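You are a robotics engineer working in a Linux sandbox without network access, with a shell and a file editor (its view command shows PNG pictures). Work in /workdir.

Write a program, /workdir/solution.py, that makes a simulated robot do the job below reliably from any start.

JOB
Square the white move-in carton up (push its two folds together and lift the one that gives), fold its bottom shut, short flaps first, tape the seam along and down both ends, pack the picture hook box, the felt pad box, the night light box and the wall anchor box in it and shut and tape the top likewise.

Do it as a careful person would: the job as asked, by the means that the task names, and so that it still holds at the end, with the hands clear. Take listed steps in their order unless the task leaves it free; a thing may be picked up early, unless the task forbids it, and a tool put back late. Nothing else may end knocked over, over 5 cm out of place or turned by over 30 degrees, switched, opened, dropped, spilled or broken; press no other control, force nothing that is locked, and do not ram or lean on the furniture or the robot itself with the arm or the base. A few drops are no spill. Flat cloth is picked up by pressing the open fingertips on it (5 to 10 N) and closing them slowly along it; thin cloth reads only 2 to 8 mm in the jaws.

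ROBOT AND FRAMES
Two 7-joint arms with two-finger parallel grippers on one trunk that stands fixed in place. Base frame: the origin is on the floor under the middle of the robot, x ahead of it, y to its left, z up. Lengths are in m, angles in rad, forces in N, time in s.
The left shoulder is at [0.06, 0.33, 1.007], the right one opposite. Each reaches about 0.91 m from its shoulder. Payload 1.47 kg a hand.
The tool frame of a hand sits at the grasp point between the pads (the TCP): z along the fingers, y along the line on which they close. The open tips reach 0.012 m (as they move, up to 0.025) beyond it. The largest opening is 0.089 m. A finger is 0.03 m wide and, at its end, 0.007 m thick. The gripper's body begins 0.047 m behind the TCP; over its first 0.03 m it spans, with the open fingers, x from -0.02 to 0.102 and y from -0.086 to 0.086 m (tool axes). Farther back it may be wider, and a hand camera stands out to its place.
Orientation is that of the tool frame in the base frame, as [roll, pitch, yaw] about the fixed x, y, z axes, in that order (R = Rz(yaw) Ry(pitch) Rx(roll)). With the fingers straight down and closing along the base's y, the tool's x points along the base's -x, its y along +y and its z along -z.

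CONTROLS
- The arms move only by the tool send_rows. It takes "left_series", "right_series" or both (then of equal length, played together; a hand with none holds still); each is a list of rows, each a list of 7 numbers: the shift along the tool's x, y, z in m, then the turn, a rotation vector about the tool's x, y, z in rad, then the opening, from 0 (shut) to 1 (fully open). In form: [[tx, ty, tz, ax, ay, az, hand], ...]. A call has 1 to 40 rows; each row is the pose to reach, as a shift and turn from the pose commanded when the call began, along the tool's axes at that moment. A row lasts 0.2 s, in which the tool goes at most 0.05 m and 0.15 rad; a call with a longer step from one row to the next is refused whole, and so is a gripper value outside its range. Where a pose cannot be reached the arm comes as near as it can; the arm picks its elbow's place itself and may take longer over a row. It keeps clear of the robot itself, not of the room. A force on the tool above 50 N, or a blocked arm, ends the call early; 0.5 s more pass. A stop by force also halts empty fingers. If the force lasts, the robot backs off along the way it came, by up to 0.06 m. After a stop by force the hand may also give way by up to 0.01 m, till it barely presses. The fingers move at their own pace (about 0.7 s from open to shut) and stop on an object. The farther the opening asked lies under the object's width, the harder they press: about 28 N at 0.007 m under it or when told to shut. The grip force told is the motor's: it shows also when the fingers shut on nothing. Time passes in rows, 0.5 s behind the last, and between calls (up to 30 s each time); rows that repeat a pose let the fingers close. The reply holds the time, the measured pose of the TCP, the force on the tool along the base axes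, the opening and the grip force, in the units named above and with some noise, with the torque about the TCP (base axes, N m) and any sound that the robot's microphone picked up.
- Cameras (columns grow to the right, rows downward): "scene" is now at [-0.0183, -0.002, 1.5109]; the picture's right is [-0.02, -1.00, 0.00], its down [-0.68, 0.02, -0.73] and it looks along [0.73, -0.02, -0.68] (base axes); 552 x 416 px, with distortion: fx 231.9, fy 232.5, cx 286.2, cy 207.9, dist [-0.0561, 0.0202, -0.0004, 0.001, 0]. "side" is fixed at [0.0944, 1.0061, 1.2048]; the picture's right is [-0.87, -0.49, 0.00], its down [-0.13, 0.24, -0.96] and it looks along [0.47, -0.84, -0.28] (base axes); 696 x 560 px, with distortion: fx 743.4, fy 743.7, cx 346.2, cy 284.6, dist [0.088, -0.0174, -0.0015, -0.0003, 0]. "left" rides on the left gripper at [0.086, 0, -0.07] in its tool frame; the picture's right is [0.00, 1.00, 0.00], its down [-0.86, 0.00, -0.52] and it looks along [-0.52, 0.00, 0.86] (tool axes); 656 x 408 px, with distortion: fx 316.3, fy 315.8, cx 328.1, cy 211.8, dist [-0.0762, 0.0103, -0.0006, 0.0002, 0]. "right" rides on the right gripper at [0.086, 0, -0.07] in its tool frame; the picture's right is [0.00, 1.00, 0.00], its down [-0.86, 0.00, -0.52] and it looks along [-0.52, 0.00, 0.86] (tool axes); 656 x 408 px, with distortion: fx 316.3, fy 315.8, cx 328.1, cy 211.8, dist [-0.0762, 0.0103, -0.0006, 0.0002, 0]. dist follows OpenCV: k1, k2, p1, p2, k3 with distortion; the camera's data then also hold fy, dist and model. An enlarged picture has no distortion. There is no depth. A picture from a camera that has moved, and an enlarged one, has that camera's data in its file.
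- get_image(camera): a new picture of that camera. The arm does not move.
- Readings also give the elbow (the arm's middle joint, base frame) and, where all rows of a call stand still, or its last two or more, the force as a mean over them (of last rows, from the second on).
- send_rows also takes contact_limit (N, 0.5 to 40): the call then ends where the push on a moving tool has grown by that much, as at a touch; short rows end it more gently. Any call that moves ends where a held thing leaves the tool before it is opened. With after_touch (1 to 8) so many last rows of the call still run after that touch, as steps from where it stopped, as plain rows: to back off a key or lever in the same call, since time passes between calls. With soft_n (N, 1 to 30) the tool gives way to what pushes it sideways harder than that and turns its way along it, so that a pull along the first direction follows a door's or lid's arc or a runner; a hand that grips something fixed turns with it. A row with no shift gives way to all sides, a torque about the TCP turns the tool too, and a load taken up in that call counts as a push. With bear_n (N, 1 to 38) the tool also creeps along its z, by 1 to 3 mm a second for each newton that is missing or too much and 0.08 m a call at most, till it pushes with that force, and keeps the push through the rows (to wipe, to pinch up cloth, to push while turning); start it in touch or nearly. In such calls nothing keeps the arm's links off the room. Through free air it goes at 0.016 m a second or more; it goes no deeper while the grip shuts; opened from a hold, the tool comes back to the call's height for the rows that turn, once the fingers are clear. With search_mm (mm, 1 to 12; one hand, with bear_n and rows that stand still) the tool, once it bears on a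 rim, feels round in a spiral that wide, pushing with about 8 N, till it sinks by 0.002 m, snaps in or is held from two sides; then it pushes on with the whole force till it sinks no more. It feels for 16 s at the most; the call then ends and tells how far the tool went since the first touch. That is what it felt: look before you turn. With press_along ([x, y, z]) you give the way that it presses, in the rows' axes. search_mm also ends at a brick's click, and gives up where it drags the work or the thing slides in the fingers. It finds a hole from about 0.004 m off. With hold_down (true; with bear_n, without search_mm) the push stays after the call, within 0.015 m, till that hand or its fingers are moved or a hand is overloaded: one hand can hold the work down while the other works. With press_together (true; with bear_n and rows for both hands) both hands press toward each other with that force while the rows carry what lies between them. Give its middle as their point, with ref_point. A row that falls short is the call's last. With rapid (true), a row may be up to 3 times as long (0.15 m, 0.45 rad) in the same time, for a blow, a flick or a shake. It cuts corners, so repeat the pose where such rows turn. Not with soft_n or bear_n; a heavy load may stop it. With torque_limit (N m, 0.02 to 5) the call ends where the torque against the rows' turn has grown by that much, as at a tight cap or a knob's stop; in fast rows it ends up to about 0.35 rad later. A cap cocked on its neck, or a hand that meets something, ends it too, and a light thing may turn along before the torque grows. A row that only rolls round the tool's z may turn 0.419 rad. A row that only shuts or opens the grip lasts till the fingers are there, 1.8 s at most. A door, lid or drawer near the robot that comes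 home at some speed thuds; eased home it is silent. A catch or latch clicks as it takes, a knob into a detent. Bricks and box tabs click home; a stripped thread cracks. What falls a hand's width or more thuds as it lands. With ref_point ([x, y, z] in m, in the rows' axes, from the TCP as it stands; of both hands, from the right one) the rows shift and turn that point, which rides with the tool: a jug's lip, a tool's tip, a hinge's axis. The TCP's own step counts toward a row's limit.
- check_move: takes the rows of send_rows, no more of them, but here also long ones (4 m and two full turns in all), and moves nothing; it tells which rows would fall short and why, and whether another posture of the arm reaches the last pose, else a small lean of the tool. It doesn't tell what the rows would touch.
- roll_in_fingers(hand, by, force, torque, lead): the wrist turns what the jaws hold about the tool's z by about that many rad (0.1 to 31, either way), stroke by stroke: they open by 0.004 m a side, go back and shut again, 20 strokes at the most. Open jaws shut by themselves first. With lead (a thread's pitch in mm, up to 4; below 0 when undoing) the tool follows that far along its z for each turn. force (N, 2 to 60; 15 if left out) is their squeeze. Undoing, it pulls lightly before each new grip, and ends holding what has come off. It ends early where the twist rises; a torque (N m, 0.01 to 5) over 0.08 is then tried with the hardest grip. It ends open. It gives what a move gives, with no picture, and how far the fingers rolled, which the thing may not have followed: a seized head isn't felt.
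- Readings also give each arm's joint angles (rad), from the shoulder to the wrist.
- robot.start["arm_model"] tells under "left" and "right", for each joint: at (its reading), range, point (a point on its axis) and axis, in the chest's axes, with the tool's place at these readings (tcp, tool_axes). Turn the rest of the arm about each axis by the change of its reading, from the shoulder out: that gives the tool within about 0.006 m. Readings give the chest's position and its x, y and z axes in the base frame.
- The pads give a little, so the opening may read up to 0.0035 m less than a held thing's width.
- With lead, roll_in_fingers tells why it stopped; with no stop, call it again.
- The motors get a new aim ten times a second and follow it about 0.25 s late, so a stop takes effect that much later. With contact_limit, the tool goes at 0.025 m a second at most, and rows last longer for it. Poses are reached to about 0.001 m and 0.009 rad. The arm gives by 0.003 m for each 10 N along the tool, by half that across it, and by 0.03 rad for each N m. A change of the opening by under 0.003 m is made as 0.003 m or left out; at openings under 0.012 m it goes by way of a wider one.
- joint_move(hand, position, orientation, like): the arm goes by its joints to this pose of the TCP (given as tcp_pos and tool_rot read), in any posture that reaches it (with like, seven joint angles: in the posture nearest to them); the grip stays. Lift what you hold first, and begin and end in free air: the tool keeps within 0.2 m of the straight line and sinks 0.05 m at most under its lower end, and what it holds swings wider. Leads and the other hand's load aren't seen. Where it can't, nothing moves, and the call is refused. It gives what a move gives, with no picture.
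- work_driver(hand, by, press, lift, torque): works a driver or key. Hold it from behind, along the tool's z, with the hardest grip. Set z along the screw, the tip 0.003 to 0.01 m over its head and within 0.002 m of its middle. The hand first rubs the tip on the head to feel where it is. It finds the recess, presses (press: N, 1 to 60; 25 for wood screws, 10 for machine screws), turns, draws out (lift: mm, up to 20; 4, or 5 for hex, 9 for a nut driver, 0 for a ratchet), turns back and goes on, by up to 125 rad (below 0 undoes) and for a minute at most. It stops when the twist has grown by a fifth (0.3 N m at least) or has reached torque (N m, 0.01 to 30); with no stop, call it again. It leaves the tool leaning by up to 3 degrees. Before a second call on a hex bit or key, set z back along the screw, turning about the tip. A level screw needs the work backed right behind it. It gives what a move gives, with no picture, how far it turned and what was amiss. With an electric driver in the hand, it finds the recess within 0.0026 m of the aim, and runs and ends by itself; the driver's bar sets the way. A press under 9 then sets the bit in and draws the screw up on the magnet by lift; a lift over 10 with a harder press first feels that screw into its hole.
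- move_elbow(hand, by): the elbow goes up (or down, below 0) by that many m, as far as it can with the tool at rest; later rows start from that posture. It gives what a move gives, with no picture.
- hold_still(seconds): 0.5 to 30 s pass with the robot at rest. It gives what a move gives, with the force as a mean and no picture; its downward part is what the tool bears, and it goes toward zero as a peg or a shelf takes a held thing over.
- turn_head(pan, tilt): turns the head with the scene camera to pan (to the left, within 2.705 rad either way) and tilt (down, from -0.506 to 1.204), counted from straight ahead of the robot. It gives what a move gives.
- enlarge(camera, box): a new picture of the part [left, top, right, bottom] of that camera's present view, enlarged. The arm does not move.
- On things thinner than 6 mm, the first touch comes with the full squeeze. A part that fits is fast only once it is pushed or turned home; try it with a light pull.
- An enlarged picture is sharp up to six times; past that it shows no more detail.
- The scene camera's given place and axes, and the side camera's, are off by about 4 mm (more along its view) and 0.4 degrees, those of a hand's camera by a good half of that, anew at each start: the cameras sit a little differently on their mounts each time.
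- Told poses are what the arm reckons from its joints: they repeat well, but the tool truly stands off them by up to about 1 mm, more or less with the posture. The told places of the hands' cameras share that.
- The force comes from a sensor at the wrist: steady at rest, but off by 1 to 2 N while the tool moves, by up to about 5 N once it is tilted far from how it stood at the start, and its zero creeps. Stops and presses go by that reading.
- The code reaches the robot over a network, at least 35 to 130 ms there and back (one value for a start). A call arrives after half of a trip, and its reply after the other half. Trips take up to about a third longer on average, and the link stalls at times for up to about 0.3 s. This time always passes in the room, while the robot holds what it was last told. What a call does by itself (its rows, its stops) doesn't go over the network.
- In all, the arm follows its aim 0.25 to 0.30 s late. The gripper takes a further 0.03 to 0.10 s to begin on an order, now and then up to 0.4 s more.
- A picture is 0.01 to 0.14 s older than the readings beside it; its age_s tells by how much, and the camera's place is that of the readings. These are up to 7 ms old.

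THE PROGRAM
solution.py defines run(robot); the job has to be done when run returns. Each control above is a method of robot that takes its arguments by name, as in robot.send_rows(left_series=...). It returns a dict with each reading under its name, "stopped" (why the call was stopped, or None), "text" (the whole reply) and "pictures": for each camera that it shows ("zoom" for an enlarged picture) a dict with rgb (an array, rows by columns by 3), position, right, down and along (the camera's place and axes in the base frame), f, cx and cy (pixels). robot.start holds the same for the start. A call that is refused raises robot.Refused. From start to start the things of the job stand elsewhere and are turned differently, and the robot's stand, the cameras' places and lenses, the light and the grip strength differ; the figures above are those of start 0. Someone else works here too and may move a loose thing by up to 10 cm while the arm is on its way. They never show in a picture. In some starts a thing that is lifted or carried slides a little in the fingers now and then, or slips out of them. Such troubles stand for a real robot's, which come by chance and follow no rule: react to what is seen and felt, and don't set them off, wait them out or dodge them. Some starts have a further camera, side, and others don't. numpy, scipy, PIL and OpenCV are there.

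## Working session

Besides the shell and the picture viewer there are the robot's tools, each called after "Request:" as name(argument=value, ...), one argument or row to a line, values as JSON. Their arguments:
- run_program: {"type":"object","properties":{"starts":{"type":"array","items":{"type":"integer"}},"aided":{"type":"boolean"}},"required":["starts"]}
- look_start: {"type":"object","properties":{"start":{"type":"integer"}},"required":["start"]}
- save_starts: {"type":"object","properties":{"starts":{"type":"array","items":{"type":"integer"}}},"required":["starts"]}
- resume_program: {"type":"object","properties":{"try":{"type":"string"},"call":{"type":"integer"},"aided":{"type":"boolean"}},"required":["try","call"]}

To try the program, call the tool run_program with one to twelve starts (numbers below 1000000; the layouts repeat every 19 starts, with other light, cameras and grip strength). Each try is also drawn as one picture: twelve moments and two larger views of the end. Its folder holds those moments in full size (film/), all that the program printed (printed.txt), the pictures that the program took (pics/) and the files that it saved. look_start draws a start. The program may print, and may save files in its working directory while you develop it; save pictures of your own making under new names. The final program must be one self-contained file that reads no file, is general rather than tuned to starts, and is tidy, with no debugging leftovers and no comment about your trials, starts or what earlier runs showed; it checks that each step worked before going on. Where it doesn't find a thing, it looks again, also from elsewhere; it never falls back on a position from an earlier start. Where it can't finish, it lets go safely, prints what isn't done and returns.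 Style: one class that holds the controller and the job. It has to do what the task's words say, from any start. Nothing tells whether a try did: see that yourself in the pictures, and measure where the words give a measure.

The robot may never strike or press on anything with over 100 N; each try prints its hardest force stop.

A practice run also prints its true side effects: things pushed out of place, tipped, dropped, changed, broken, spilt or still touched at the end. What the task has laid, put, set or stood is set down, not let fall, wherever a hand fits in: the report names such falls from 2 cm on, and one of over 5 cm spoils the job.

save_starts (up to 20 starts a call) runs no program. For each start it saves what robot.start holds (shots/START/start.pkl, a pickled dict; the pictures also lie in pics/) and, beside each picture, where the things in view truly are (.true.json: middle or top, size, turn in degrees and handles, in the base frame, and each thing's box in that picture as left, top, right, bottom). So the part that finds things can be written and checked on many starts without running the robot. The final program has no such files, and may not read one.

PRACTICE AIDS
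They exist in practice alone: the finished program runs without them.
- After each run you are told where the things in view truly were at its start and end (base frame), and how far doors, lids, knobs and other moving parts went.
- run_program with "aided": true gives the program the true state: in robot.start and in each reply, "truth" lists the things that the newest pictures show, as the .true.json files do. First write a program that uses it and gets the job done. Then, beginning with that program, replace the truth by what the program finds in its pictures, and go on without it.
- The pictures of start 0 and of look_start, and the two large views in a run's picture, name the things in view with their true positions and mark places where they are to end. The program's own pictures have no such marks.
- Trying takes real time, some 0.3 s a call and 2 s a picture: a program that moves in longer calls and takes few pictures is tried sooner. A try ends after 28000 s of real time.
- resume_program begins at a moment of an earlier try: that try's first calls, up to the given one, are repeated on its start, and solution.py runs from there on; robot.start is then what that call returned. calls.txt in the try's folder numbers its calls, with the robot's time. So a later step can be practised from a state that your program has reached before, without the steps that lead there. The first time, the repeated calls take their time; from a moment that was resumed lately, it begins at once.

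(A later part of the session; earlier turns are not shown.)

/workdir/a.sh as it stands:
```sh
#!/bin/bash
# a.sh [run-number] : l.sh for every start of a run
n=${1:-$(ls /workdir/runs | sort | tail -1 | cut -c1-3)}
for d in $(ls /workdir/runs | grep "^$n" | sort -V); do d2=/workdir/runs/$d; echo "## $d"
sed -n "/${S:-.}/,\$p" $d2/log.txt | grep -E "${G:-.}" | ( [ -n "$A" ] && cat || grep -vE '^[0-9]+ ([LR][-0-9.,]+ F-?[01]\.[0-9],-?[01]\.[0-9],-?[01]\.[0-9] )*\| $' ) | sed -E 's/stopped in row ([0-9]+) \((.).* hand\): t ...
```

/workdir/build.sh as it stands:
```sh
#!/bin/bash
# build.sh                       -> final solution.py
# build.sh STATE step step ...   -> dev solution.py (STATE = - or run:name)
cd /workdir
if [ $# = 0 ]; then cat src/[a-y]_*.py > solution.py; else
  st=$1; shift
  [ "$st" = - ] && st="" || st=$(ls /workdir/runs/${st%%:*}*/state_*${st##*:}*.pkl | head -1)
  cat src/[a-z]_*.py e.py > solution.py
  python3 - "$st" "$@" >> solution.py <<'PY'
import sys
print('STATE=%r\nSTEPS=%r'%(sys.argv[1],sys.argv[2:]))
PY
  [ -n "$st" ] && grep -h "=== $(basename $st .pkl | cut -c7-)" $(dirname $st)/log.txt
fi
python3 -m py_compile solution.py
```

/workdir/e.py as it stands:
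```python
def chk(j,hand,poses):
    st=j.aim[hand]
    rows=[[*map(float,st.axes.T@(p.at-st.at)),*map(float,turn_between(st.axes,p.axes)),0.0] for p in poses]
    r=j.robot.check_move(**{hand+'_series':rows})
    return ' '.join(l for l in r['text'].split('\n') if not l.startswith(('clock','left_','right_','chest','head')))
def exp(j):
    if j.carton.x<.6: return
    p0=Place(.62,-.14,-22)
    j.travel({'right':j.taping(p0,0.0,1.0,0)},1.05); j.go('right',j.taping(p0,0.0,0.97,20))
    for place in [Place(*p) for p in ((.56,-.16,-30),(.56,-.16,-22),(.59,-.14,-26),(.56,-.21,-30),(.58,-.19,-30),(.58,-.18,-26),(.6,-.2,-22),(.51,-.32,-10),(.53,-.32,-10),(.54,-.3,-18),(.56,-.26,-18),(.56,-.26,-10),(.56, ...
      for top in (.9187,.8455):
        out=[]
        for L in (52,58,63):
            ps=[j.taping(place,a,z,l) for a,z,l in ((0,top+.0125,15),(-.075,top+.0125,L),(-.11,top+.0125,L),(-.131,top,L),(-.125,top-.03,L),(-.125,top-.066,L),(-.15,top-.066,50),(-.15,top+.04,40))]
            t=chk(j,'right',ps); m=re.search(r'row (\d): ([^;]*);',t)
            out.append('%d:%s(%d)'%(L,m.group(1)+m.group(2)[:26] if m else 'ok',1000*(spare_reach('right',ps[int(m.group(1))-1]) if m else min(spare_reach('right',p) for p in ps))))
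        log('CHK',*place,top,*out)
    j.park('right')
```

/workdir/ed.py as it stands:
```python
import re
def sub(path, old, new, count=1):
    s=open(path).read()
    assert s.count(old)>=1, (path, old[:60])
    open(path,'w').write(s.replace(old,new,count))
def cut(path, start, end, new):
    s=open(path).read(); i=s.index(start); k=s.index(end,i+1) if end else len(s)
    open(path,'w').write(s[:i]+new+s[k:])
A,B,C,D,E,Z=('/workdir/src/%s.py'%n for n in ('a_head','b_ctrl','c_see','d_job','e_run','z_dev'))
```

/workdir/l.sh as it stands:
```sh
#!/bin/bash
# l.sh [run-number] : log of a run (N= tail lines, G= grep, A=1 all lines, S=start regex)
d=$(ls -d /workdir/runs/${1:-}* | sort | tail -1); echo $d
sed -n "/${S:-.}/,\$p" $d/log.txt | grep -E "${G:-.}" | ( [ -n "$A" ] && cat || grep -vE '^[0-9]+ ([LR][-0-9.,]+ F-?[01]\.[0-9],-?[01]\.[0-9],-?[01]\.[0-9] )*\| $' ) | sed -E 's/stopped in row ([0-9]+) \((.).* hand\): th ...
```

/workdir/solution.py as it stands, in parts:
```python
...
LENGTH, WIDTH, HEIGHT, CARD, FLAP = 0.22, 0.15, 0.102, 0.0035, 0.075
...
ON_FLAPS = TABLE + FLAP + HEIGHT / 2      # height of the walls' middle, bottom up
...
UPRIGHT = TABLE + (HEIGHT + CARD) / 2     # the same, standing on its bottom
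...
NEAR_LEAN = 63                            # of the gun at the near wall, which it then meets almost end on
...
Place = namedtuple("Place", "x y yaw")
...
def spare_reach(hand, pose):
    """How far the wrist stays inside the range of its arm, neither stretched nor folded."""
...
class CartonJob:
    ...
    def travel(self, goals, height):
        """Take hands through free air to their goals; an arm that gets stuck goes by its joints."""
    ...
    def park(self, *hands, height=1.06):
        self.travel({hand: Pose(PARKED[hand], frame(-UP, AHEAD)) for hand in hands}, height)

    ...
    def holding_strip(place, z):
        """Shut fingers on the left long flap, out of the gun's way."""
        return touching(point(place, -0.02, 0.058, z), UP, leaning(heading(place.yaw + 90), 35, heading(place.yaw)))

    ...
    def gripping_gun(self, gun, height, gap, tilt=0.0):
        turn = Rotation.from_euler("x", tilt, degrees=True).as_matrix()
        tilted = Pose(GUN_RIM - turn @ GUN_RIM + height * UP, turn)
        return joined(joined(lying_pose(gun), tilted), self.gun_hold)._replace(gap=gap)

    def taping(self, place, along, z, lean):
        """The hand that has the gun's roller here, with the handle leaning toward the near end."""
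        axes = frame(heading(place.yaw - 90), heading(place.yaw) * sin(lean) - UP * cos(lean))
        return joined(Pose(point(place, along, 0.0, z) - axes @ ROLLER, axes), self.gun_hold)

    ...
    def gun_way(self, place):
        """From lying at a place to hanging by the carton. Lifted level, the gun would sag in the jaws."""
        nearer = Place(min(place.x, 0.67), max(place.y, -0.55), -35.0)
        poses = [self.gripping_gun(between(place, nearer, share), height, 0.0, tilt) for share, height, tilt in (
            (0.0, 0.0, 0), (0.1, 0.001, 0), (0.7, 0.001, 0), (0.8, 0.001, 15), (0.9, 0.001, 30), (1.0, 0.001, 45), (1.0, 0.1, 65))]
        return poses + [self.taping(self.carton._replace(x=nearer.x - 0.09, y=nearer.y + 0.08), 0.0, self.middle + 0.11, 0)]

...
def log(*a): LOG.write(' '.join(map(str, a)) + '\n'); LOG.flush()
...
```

```bash
cd /workdir; G='CHK' W=200 ./l.sh 066_start5; G='===|sight|slip|spot|Trouble|Reach' W=170 ./a.sh 066; N=14 W=260 ./a.sh 066
```

```text
/workdir/runs/066_start5
CHK 0.56 -0.16 -30 0.9187 52:ok(16) 58:ok(16) 63:ok(13)
CHK 0.56 -0.16 -30 0.8455 52:ok(22) 58:5joint 1, 6 at its end (1 i(33) 63:4joint 1, 6 at its end (1 i(22)
CHK 0.56 -0.16 -22 0.9187 52:ok(-19) 58:ok(-19) 63:ok(-22)
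CHK 0.56 -0.16 -22 0.8455 52:ok(-12) 58:ok(-6) 63:4the arm would meet the rob(4)
CHK 0.59 -0.14 -26 0.9187 52:ok(33) 58:ok(33) 63:ok(30)
CHK 0.59 -0.14 -26 0.8455 52:ok(40) 58:ok(44) 63:5joint 1, 6 at its end (1 i(56)
CHK 0.56 -0.21 -30 0.9187 52:ok(-18) 58:ok(-19) 63:6the arm would meet the rob(0)
CHK 0.56 -0.21 -30 0.8455 52:7joint 5 at its end (1 is a(18) 58:5joint 1, 4, 6 at its end ((14) 63:3the arm would meet the rob(3)
CHK 0.58 -0.19 -30 0.9187 52:ok(9) 58:ok(8) 63:ok(5)
CHK 0.58 -0.19 -30 0.8455 52:ok(16) 58:6joint 1, 6 at its end (1 i(38) 63:5joint 1, 6 at its end (1 i(31)
CHK 0.58 -0.18 -26 0.9187 52:ok(-2) 58:ok(-2) 63:ok(-5)
CHK 0.58 -0.18 -26 0.8455 52:ok(4) 58:ok(10) 63:4joint 5 at its end (1 is a(19)
CHK 0.6 -0.2 -22 0.9187 52:ok(-20) 58:ok(-20) 63:ok(-24)
CHK 0.6 -0.2 -22 0.8455 52:ok(-12) 58:ok(-17) 63:ok(-15)
CHK 0.51 -0.32 -10 0.9187 52:ok(15) 58:ok(7) 63:ok(1)
CHK 0.51 -0.32 -10 0.8455 52:ok(5) 58:ok(4) 63:4the arm would meet the rob(0)
CHK 0.53 -0.32 -10 0.9187 52:ok(17) 58:ok(9) 63:ok(2)
CHK 0.53 -0.32 -10 0.8455 52:ok(8) 58:ok(6) 63:ok(0)
CHK 0.54 -0.3 -18 0.9187 52:4the arm would meet the rob(-23) 58:3the arm would meet the rob(-28) 63:2the arm would meet the rob(-25)
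CHK 0.54 -0.3 -18 0.8455 52:3joint 4 at its end (1 is a(-37) 58:2the arm would meet the rob(-30) 63:2the arm would meet the rob(-45)
CHK 0.56 -0.26 -18 0.9187 52:4the arm would meet the rob(-33) 58:2the arm would meet the rob(-8) 63:2the arm would meet the rob(-30)
CHK 0.56 -0.26 -18 0.8455 52:3the arm would meet the rob(-44) 58:2the arm would meet the rob(-33) 63:2the arm would meet the rob(-48)
CHK 0.56 -0.26 -10 0.9187 52:6the arm would meet the rob(-13) 58:4the arm would meet the rob(-15) 63:3the arm would meet the rob(-15)
CHK 0.56 -0.26 -10 0.8455 52:4joint 2, 4 at its end (1 i(-19) 58:3joint 2, 4 at its end (1 i(-20) 63:3the arm would meet the rob(-34)
CHK 0.56 -0.1 -30 0.9187 52:ok(62) 58:ok(62) 63:ok(61)
CHK 0.56 -0.1 -30 0.8455 52:ok(65) 58:ok(64) 63:ok(64)
CHK 0.54 -0.17 -34 0.9187 52:ok(13) 58:ok(13) 63:ok(12)
CHK 0.54 -0.17 -34 0.8455 52:ok(16) 58:ok(15) 63:ok(15)
## 066_start5
=== s00 call 0 t=0 carton None L-0.6,0.1,-0.1,1.8,0.0,1.2,2.4 R1.6,-0.8,-0.9,2.0,-0.6,1.7,-2.3
  sight [-0.0114  0.0044  0.    ] [-0.0024  0.0011 -0.0024  0.0018  0.0046  0.0003]
=== x1 call 13 t=18 carton (0.6386,-0.2231,-86.5) L-0.2,-0.7,-0.2,2.3,-0.1,1.5,-0.4 R0.3,-0.8,-0.7,2.2,-0.5,1.6,-0.3
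=== s01 call 17 t=39 carton (0.6386,-0.2231,-86.5) L-0.2,-0.7,-0.2,2.3,-0.1,1.5,-0.4 R0.3,-0.8,-0.7,2.2,-0.5,1.6,-0.3
  spot (0.6409,-0.2239,-86.1) -> (0.6400,-0.2239,-86.0) room 0.022 foot 0.078 reach [0.112 0.119 0.14  0.145 0.109 0.224]
=== s02 call 50 t=100 carton (0.6393,-0.2220,-87.7) L-1.1,0.5,1.2,1.9,0.5,1.0,-0.2 R0.0,0.5,-0.4,1.3,0.5,1.5,-0.4
  spot (0.5600,-0.1600,-22.0) -> (0.6300,-0.1200,-22.0) room 0.063 foot 0.021 reach [0.029 0.139 0.102 0.03  0.052 0.017 0.11  0.099 0.167 0.101 0.052 0.06 ]
  spot (0.6300,-0.1200,-80.0) -> (0.6300,-0.1200,-95.0) room 0.061 foot 0.048 reach [0.083 0.033 0.114]
=== s03 call 60 t=128 carton (0.6300,-0.1200,-95.0) L-0.6,-0.7,0.0,2.3,0.0,1.5,-0.6 R0.3,0.3,-0.5,1.5,0.6,1.4,1.4
  spot (0.5600,-0.1600,-22.0) -> (0.6300,-0.1200,-22.0) room 0.063 foot 0.021 reach [0.029 0.139 0.102 0.03  0.052 0.017 0.11  0.099 0.167 0.101 0.052 0.06 ]
=== s04 call 69 t=146 carton (0.6410,-0.1215,-21.8) L-0.6,-0.7,0.0,2.3,0.0,1.5,-0.6 R0.4,0.7,-0.3,0.9,0.2,1.3,0.6
=== s05 call 86 t=200 carton (0.6430,-0.1225,-22.0) L0.3,0.1,0.4,1.8,-0.1,0.9,-2.7 R0.4,0.7,-0.3,0.8,0.2,1.3,0.5
=== s06 call 96 t=226 carton (0.6310,-0.1190,-22.5) L0.3,0.3,0.4,1.6,-0.1,0.9,-2.7 R0.5,0.5,-0.3,1.3,0.1,1.1,0.6
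  sight [-0.0044 -0.0005  0.    ] [-0.0028  0.0017 -0.0015  0.0046  0.0043 -0.0042]
  note slip (-0.0009,0.0000,0.5)
  note slip (-0.0006,0.0000,0.3)
  note slip (0.0003,0.0000,0.6)
=== s07 call 191 t=394 carton (0.6285,-0.1220,-21.8) L-0.2,-0.7,-0.2,2.3,-0.1,1.5,-0.4 R1.2,0.8,-2.4,2.1,0.5,1.6,-1.3
  spot (0.5600,-0.1600,-22.0) -> (0.6300,-0.1000,-22.0) room 0.035 foot 0.021 reach [0.047 0.165 0.123 0.049 0.083 0.03  0.116 0.072 0.06  0.041 0.018]
=== s08 call 208 t=434 carton (0.6300,-0.1000,-22.0) L0.2,0.8,0.2,0.9,0.3,1.5,1.5 R1.3,1.0,-1.8,1.9,1.4,1.7,1.3
=== s09 call 223 t=476 carton (0.6270,-0.0970,-22.0) L-0.6,-0.7,0.0,2.3,0.0,1.5,-0.6 R1.5,0.6,-2.5,2.2,0.4,1.5,-1.1
  sight [ 0.0026 -0.0055  0.    ] [ 0.0019  0.0016 -0.0063  0.0046  0.0031 -0.0079]
=== s10 call 245 t=524 carton (0.6265,-0.1025,-22.0) L-2.3,1.1,2.5,2.2,-0.6,1.9,0.3 R1.5,0.6,-2.5,2.2,0.4,1.5,-1.1
  sight [-0.0067 -0.0022  0.    ] [ 0.0016  0.001  -0.0078  0.0029  0.0032 -0.0061]
=== s11 call 268 t=570 carton (0.6250,-0.1030,-21.8) L-2.6,0.9,2.5,2.3,-0.5,1.7,0.1 R1.5,0.6,-2.5,2.2,0.4,1.5,-1.1
  sight [0.0015 0.0013 0.    ] [ 0.0007  0.0006 -0.0077  0.0035  0.0026 -0.0058]
  spot (0.5500,0.1500,-20.0) -> (0.6100,0.2100,-20.0) room 0.018 foot 0.022 reach [0.117 0.244]
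  sight [0.0009 0.0007 0.    ] [ 0.0011  0.001  -0.0071  0.0035  0.003  -0.0062]
=== s12 call 305 t=644 carton (0.6260,-0.1025,-22.2) L-2.6,0.9,2.5,2.3,-0.5,1.7,0.1 R1.5,0.6,-2.5,2.2,0.4,1.5,-1.1
  sight [-0.0075  0.0004  0.    ] [ 0.002   0.0014 -0.0066  0.0029  0.0048 -0.0061]
  spot (0.5500,0.1500,-20.0) -> (0.6100,0.2100,-20.0) room 0.018 foot 0.022 reach [0.117 0.244]
  sight [0.0017 0.0002 0.    ] [ 0.0028  0.0016 -0.0061  0.0031  0.0054 -0.0065]
=== s13 call 345 t=721 carton (0.6270,-0.1025,-22.0) L-2.6,0.9,2.5,2.3,-0.5,1.7,0.1 R1.5,0.7,-2.5,2.2,0.4,1.5,-1.1
File "solution.py", line 1199, in fold_long_flaps File "solution.py", line 1177, in pin_short_flaps File "solution.py", line 541, in hold_down <run_path>.Trouble: the rig
=== fail call 370 t=761 carton (0.6265,-0.1025,-22.2) L-0.3,0.8,1.1,2.0,-1.7,0.7,-1.7 R1.3,1.3,-1.5,1.8,1.5,1.5,1.5
## 066_start7
=== s00 call 0 t=0 carton None L0.7,-0.3,-0.3,2.2,-0.1,1.2,-2.7 R1.6,-0.5,-1.2,2.1,-0.5,1.3,-2.5
  sight [0.0026 0.     0.    ] [ 0.0006  0.0002  0.0005  0.     -0.0011  0.0004]
=== x1 call 13 t=17 carton (0.6236,-0.2555,-94.6) L-0.3,-0.7,-0.2,2.3,-0.1,1.5,-0.4 R0.2,-0.7,-0.7,2.2,-0.4,1.6,-0.3
=== s01 call 17 t=37 carton (0.6236,-0.2555,-94.6) L-0.3,-0.7,-0.2,2.3,-0.1,1.5,-0.4 R0.2,-0.7,-0.7,2.2,-0.4,1.6,-0.3
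  spot (0.6243,-0.2549,-94.9) -> (0.6100,-0.2249,-106.0) room 0.027 foot 0.132 reach [0.049 0.24  0.191 0.182 0.033 0.163]
=== s02 call 50 t=98 carton (0.6083,-0.2309,-102.4) L-0.3,1.0,0.7,0.9,0.3,1.6,0.0 R0.1,0.0,-0.4,1.9,0.4,1.3,-0.4
  spot (0.5600,-0.1600,-22.0) -> (0.5700,-0.1500,-30.0) room 0.073 foot 0.055 reach [0.041 0.167 0.121 0.117 0.027 0.03  0.2   0.107 0.192 0.126 0.122 0.131]
  spot (0.5700,-0.1500,-80.0) -> (0.5700,-0.1500,-80.0) room 0.072 foot 0.075 reach [0.184 0.025 0.177]
=== s03 call 60 t=127 carton (0.5700,-0.1500,-80.0) L0.0,-0.7,-0.4,2.3,-0.2,1.6,-0.2 R0.2,0.3,-0.5,1.4,0.6,1.6,1.1
  spot (0.5600,-0.1600,-22.0) -> (0.5700,-0.1500,-30.0) room 0.073 foot 0.055 reach [0.041 0.167 0.121 0.117 0.027 0.03  0.2   0.107 0.192 0.126 0.122 0.131]
=== s04 call 69 t=144 carton (0.5775,-0.1555,-29.8) L0.0,-0.7,-0.4,2.3,-0.2,1.6,-0.2 R0.5,0.4,-0.4,1.4,0.1,1.1,0.7
=== s05 call 86 t=198 carton (0.5782,-0.1562,-29.8) L1.1,0.0,-0.3,1.9,0.1,0.9,-2.9 R0.4,0.4,-0.3,1.4,0.1,1.1,0.7
=== s06 call 96 t=226 carton (0.5682,-0.1492,-31.2) L0.9,0.2,-0.1,1.8,0.1,0.9,-2.9 R0.6,0.2,-0.3,1.7,-0.0,1.0,0.8
  sight [ 0.0011 -0.0021  0.    ] [-0.0007  0.001   0.0021 -0.0013 -0.001   0.0008]
  note slip (-0.0011,0.0000,0.4)
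  note slip (-0.0015,0.0000,0.7)
  note slip (0.0026,0.0000,2.0)
=== s07 call 195 t=403 carton (0.5707,-0.1512,-30.9) L0.3,-0.8,-0.5,2.3,-0.4,1.6,-0.1 R-0.7,-0.5,-0.0,2.2,-0.0,1.4,-0.7
  spot (0.5600,-0.1600,-22.0) -> (0.5600,-0.1600,-30.0) room 0.069 foot 0.045 reach [0.058 0.179 0.135 0.143 0.017 0.041 0.215 0.086 0.073 0.054 0.03 ]
=== s08 call 212 t=446 carton (0.5600,-0.1600,-30.0) L0.5,0.8,-0.2,0.8,0.6,1.6,1.4 R-1.2,-0.5,1.0,2.3,1.0,1.2,1.4
=== s09 call 226 t=487 carton (0.5570,-0.1615,-30.5) L-0.0,-0.7,-0.3,2.3,-0.2,1.6,-0.3 R-1.0,-0.5,0.2,2.2,0.1,1.5,-0.8
  sight [0.0048 0.0007 0.    ] [-0.0005  0.0008  0.0031  0.0017 -0.0022 -0.0023]
=== s10 call 249 t=532 carton (0.5565,-0.1685,-30.0) L-0.5,-0.7,-0.0,2.3,-0.0,1.5,-0.5 R-1.0,-0.5,0.2,2.2,0.1,1.5,-0.8
  sight [ 0.0004 -0.0009  0.    ] [ 0.      0.0005  0.0025  0.0019 -0.0022 -0.0023]
=== s11 call 272 t=577 carton (0.5565,-0.1675,-30.7) L-0.9,-0.7,0.3,2.3,0.2,1.5,-0.7 R-1.0,-0.5,0.2,2.2,0.1,1.5,-0.8
  sight [ 0.0011 -0.0004  0.    ] [ 0.      0.0003  0.0025  0.0021 -0.0024 -0.0025]
=== s12 call 294 t=623 carton (0.5560,-0.1675,-30.5) L-2.6,0.9,2.5,2.3,-0.5,1.7,0.1 R-1.0,-0.5,0.2,2.2,0.1,1.5,-0.8
  sight [0.0023 0.0034 0.    ] [ 0.0007  0.0029  0.0035  0.0012 -0.0016 -0.0044]
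=== s13 call 317 t=670 carton (0.5570,-0.1670,-30.7) L-2.4,1.1,2.5,2.2,-0.6,1.8,0.2 R-1.0,-0.5,0.2,2.2,0.1,1.5,-0.8
  note slip (-0.0015,0.0000,0.2)
  note slip (-0.0019,0.0000,0.5)
  note slip (-0.0007,0.0000,-0.5)
File "solution.py", line 1448, in lay_tape File "solution.py", line 1406, in roll File "solution.py", line 510, in go File "solution.py", line 502, in move <run_path>.Out
=== fail call 416 t=833 carton (0.5565,-0.1675,-33.0) L-0.1,1.2,1.2,1.2,-0.5,1.2,0.2 R-2.4,0.6,3.1,2.9,3.1,0.6,-1.0
## 066_start5
355 R0.656,-0.161,0.845 F3.2,-0.8,-8.8 | 
357 L0.565,-0.048,0.867 F2.0,-0.6,-5.8 R0.658,-0.162,0.845 F-1.1,-0.1,-7.4 | C=0.604,-0.176,0.792/157/90 rtf=94 pad=0.602,-0.116,0.760/67/6 ligh=0.677,-0.147,0.800/68/0 hook=0.669,-0.146,0.764/68/0 anch=0.605,-0.116,0.791/67/6
358 L0.565,-0.048,0.865 F1.7,-1.0,-5.8 | rtf=97 hook=0.669,-0.146,0.764/69/0 anch=0.605,-0.116,0.790/67/6
359 L0.565,-0.048,0.863 F1.4,-0.7,-5.4 | rtf=99
360 L0.565,-0.048,0.861 F1.5,-0.1,-5.6 | rtf=103
361 L0.565,-0.048,0.859 F0.9,0.1,-5.2 | rtf=107
365 R0.613,-0.141,0.866 F-0.1,0.9,-2.9 | C=0.596,-0.174,0.792/155/90 ltf=80 rtf=106 pad=0.595,-0.114,0.760/65/6 ligh=0.669,-0.147,0.800/67/0 hook=0.662,-0.145,0.764/67/0 anch=0.598,-0.114,0.790/65/6
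366 R0.613,-0.141,0.853 F0.3,0.1,-2.7 | ltf=91
367 R0.613,-0.141,0.846 F0.1,0.2,-2.7 | ltf=98
368 R0.613,-0.141,0.840 F0.6,1.1,-2.9 | ltf=104
369 R0.615,-0.141,0.838 F-1.4,1.3,-7.3 | 
370 L0.566,-0.048,0.857 F-0.6,0.4,-3.2 R0.615,-0.141,0.836 F-2.9,1.2,-9.6 | rtf=107
File "solution.py", line 1199, in fold_long_flaps File "solution.py", line 1177, in pin_short_flaps File "solution.py", line 541, in hold_down <run_path>.Trouble: the right hand finds nothing firm to press on
=== fail call 370 t=761 carton (0.6265,-0.1025,-22.2) L-0.3,0.8,1.1,2.0,-1.7,0.7,-1.7 R1.3,1.3,-1.5,1.8,1.5,1.5,1.5
## 066_start7
  fit 124 (0.0000,0.0000,0.0) -> (0.0021,0.0022,0.0) seen 0.89 0.2s
  note slip (-0.0007,0.0000,-0.5)
407 R0.416,-0.084,1.000 F-0.7,0.5,-10.0 w0.0231 heard: rip, rip, rip, rip | inhand=46,-18,6/-1 anch=0.533,-0.176,0.790/-123/5
408 R0.385,-0.065,0.981 F0.2,0.0,-5.1 w0.0231 right hand out of reach, approached as far as the arm can: row 8 (row 8: joint 3, 5 at its end (1 is at the shoulder); short by 0.008 m and 0.035 rad) heard: rip | inhand=46,-20,6/-1
409 R0.383,-0.064,0.979 F0.5,0.1,-5.8 w0.0231 right hand out of reach, approached as far as the arm can: row 2 (row 2: joint 3, 5 at its end (1 is at the shoulder); short by 0.007 m and 0.017 rad) | inhand=46,-20,8/-1
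410 R0.382,-0.064,0.979 F0.4,0.0,-6.2 w0.0231 right hand out of reach, approached as far as the arm can: row 1 (row 1: joint 3, 5 at its end (1 is at the shoulder); short by 0.005 m and 0.017 rad) | inhand=46,-20,6/-1
411 R0.381,-0.063,0.978 F0.7,-0.1,-6.9 w0.0231 right hand out of reach, approached as far as the arm can: row 1 (row 1: joint 3, 5 at its end (1 is at the shoulder); short by 0.005 m and 0.017 rad) | inhand=46,-20,8/-1
412 R0.381,-0.063,0.978 F0.6,-0.5,-5.8 w0.0231 right hand out of reach, approached as far as the arm can: row 1 (row 1: joint 3, 5 at its end (1 is at the shoulder); short by 0.004 m and 0.017 rad) | 
413 R0.380,-0.063,0.977 F0.7,0.1,-6.6 w0.0231 right hand out of reach, approached as far as the arm can: row 1 (row 1: joint 3, 5 at its end (1 is at the shoulder); short by 0.004 m and 0.017 rad) | inhand=48,-20,6/-1
414 R0.380,-0.063,0.977 F0.6,-0.1,-6.6 w0.0231 right hand out of reach, approached as far as the arm can: row 1 (row 1: joint 3, 5 at its end (1 is at the shoulder); short by 0.004 m and 0.017 rad) | 
415 R0.380,-0.062,0.977 F0.3,0.6,-7.4 w0.0231 right hand out of reach, approached as far as the arm can: row 1 (row 1: joint 3, 5 at its end (1 is at the shoulder); short by 0.004 m and 0.017 rad) | inhand=46,-18,6/-1
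416 R0.379,-0.062,0.977 F-0.5,0.3,-6.6 w0.0231 right hand out of reach, approached as far as the arm can: row 1 (row 1: joint 3, 5 at its end (1 is at the shoulder); short by 0.003 m and 0.017 rad) | 
File "solution.py", line 1448, in lay_tape File "solution.py", line 1406, in roll File "solution.py", line 510, in go File "solution.py", line 502, in move <run_path>.OutOfReach: right hand out of reach, approached as far as the arm can: row 1 (row 1: joint 3,
=== fail call 416 t=833 carton (0.5565,-0.1675,-33.0) L-0.1,1.2,1.2,1.2,-0.5,1.2,0.2 R-2.4,0.6,3.1,2.9,3.1,0.6,-1.0
```

```bash
cd /workdir
python3 - <<'EOF'
from ed import *
cut('e.py','def exp(j):',None,'''def exp(j):
    j.park('left'); j.travel({'right':j.gripping_gun(j.gun,0.13,0.06)},1.03); out=[]; t0=time.time()
    for x in np.arange(.48,.67,.03):
     for y in np.arange(-.38,-.03,.04):
      for yaw in range(-38,27,8):
       for middle in (ON_FLAPS,UPRIGHT):
        place=j.carton=Place(x,y,yaw); j.middle=middle; top=middle+HEIGHT/2; L=NEAR_LEAN
        ps=[j.taping(place,a,z,l) for a,z,l in ((.138,top+.04,0),(.138,top-.066,0),(.12,top+.015,0),(.025,top+.0125,0),(-.02,top+.0125,15),(-.075,top+.0125,L),(-.11,top+.0125,L),(-.131,top,L),(-.122,top-.03,L),(-.122,top-.066,L),(-.122,top-.058,40),(-.15,top-.066,50),(-.15,top+.04,40))]
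        if min(spare_reach('right',p) for p in ps)<-.015 or spare_reach('left',j.holding_strip(place,top))<-.01: continue
        way=j.gun_way(j.gun)[-3:]
        t=chk(j,'right',way+ps+way[::-1]); m=re.findall(r'row (\\d+): ([^;]*);(?: short by ([\\d.]+) m and ([\\d.]+))?',t)
        out.append((x,y,yaw,middle,m)); pickle.dump(out,open('grid.pkl','wb'))
    log(len(out),time.time()-t0,t[:500])
''')
EOF
./build.sh 066_start7:x1 'exp(j)'; grep -n "turn_head\|^ *1[3-6]\b" runs/066_start7/calls.txt | head; head -16 runs/066_start7/calls.txt | cut -c1-80
```

```text
=== x1 call 13 t=17 carton (0.6236,-0.2555,-94.6) L-0.3,-0.7,-0.2,2.3,-0.1,1.5,-0.4 R0.2,-0.7,-0.7,2.2,-0.4,1.6,-0.3
3:3 8.8 s turn_head
13:13 18.3 s get_image
14:14 23.6 s send_rows
15:15 24.8 s send_rows
16:16 26.0 s send_rows
1 5.2 s send_rows
2 7.6 s send_rows
3 8.8 s turn_head
4 8.9 s get_image
5 9.0 s enlarge
6 9.5 s enlarge
7 13.2 s send_rows
8 13.3 s get_image
9 17.1 s send_rows
10 17.1 s enlarge
11 17.4 s enlarge
12 18.1 s enlarge
13 18.3 s get_image
14 23.6 s send_rows
15 24.8 s send_rows
16 26.0 s send_rows
```

```bash
cd /workdir && cat e.py && wc -l src/*.py && cat build.sh
```

```text
def chk(j,hand,poses):
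    st=j.aim[hand]
    rows=[[*map(float,st.axes.T@(p.at-st.at)),*map(float,turn_between(st.axes,p.axes)),0.0] for p in poses]
    r=j.robot.check_move(**{hand+'_series':rows})
    return ' '.join(l for l in r['text'].split('\n') if not l.startswith(('clock','left_','right_','chest','head')))
def exp(j):
    j.park('left'); j.travel({'right':j.gripping_gun(j.gun,0.13,0.06)},1.03); out=[]; t0=time.time()
    for x in np.arange(.48,.67,.03):
     for y in np.arange(-.38,-.03,.04):
      for yaw in range(-38,27,8):
       for middle in (ON_FLAPS,UPRIGHT):
        place=j.carton=Place(x,y,yaw); j.middle=middle; top=middle+HEIGHT/2; L=NEAR_LEAN
        ps=[j.taping(place,a,z,l) for a,z,l in ((.138,top+.04,0),(.138,top-.066,0),(.12,top+.015,0),(.025,top+.0125,0),(-.02,top+.0125,15),(-.075,top+.0125,L),(-.11,top+.0125,L),(-.131,top,L),(-.122,top-.03,L),(-.122,top-.066,L),(-.122,top-.058,40),(-.15,top-.066,50),(-.15,top+.04,40))]
        if min(spare_reach('right',p) for p in ps)<-.015 or spare_reach('left',j.holding_strip(place,top))<-.01: continue
        way=j.gun_way(j.gun)[-3:]
        t=chk(j,'right',way+ps+way[::-1]); m=re.findall(r'row (\d+): ([^;]*);(?: short by ([\d.]+) m and ([\d.]+))?',t)
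        out.append((x,y,yaw,middle,m)); pickle.dump(out,open('grid.pkl','wb'))
    log(len(out),time.time()-t0,t[:500])
  407 src/a_head.py
  173 src/b_ctrl.py
  210 src/c_see.py
  694 src/d_job.py
   54 src/e_run.py
  101 src/z_dev.py
 1639 total
#!/bin/bash
# build.sh                       -> final solution.py
# build.sh STATE step step ...   -> dev solution.py (STATE = - or run:name)
cd /workdir
if [ $# = 0 ]; then cat src/[a-y]_*.py > solution.py; else
  st=$1; shift
  [ "$st" = - ] && st="" || st=$(ls /workdir/runs/${st%%:*}*/state_*${st##*:}*.pkl | head -1)
  cat src/[a-z]_*.py e.py > solution.py
  python3 - "$st" "$@" >> solution.py <<'PY'
import sys
print('STATE=%r\nSTEPS=%r'%(sys.argv[1],sys.argv[2:]))
PY
  [ -n "$st" ] && grep -h "=== $(basename $st .pkl | cut -c7-)" $(dirname $st)/log.txt
fi
python3 -m py_compile solution.py
```

Request:
resume_program(
  try="066_start7",
  call=13,
)

```text
start 7: the program ran to its end; ended at 46 s after 303 calls; force stops 0; side effects: none; picture: runs/067_start7/film.png
truly, at the start (base frame, m): white move-in carton middle [0.632, -0.18, 0.742], turned -96.0 degrees; picture hook box middle [0.693, 0.198, 0.766], turned 173.0 degrees; white move-in carton inside top [0.588, -0.175, 0.818], turned -96.0 degrees; felt pad box middle [0.577, 0.211, 0.763], turned 173.0 degrees; night light box middle [0.681, 0.099, 0.768], turned 173.0 degrees; wall anchor box middle [0.566, 0.112, 0.765], turned 173.0 degrees; white move-in carton back bottom flap middle [0.529, -0.32, 0.751], turned to 0.0 degrees (shut 90.0, open 0.0); white move-in carton front bottom flap middle [0.544, -0.171, 0.742], turned to 0.0 degrees (shut 90.0, open 0.0); white move-in carton left bottom flap middle [0.551, -0.136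, 0.748], turned to 0.0 degrees (shut 90.0, open 0.0); white move-in carton right bottom flap middle [0.53, -0.355, 0.744], turned to -0.0 degrees (shut 90.0, open 0.0); white move-in carton back wall middle [0.618, -0.329, 0.751], turned to 178.0 degrees (shut 90.0, open 0.0); white move-in carton left wall middle [0.636, -0.145, 0.748], turned to 2.0 degrees (shut 90.0, open 0.0); white move-in carton right wall middle [0.614, -0.364, 0.744], turned to 2.0 degrees (shut 90.0, open 0.0); spares board middle [0.629, 0.155, 0.744], turned 173.0 degrees; white move-in carton back top flap middle [0.706, -0.337, 0.751], turned to 0.0 degrees (shut 90.0, open 0.0); white move-in carton front top flap middle [0.721, -0.188, 0.742], turned to 0.0 degrees (shut 90.0, open 0.0)
truly, at the end (base frame, m): white move-in carton middle [0.632, -0.18, 0.742], turned -96.0 degrees; picture hook box middle [0.693, 0.198, 0.766], turned 173.0 degrees; white move-in carton inside top [0.588, -0.175, 0.818], turned -96.0 degrees; felt pad box middle [0.577, 0.211, 0.763], turned 173.0 degrees; night light box middle [0.681, 0.099, 0.768], turned 173.0 degrees; wall anchor box middle [0.566, 0.112, 0.765], turned 173.0 degrees; red tape gun middle [0.58, -0.525, 0.769], turned 0.0 degrees; white move-in carton right bottom flap middle [0.53, -0.355, 0.744], turned to -0.0 degrees (shut 90.0, open 0.0); white move-in carton right wall middle [0.614, -0.364, 0.744], turned to 2.0 degrees (shut 90.0, open 0.0); white move-in carton back bottom flap middle [0.529, -0.32, 0.751], turned to 0.0 degrees (shut 90.0, open 0.0); white move-in carton back wall middle [0.618, -0.329, 0.751], turned to 178.0 degrees (shut 90.0, open 0.0); white move-in carton right top flap middle [0.699, -0.372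, 0.744], turned to -0.0 degrees (shut 90.0, open 0.0); white move-in carton back top flap middle [0.706, -0.337, 0.751], turned to 0.0 degrees (shut 90.0, open 0.0); white move-in carton front bottom flap middle [0.544, -0.171, 0.742], turned to 0.0 degrees (shut 90.0, open 0.0); white move-in carton front top flap middle [0.721, -0.188, 0.742], turned to 0.0 degrees (shut 90.0, open 0.0); white move-in carton left bottom flap middle [0.551, -0.136, 0.748], turned to 0.0 degrees (shut 90.0, open 0.0)
truly, parts that move: white move-in carton back bottom flap turns from 90 (shut) to 0 (open) degrees: 0 at the start, 0 to 0 on the way, 0 at the end; white move-in carton front bottom flap turns from 90 (shut) to 0 (open) degrees: 0 at the start, 0 to 0 on the way, 0 at the end; white move-in carton left bottom flap turns from 90 (shut) to 0 (open) degrees: 0 at the start, 0 to 0 on the way, 0 at the end; white move-in carton right bottom flap turns from 90 (shut) to 0 (open) degrees: -0 at the start, -0 to -0 on the way, -0 at the end; white move-in carton back wall turns from 90 (shut) to 0 (open) degrees: 178 at the start, 178 to 178 on the way, 178 at the end; white move-in carton left wall turns from 90 (shut) to 0 (open) degrees: 2 at the start, 2 to 2 on the way, 2 at the end; white move-in carton right wall turns from 90 (shut) to 0 (open) degrees: 2 at the start, 2 to 2 on the way, 2 at the end; white move-in carton back top flap turns from 90 (shut) to 0 (open) degrees: 0 at the start, 0 to 0 on the way, 0 at the end
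```

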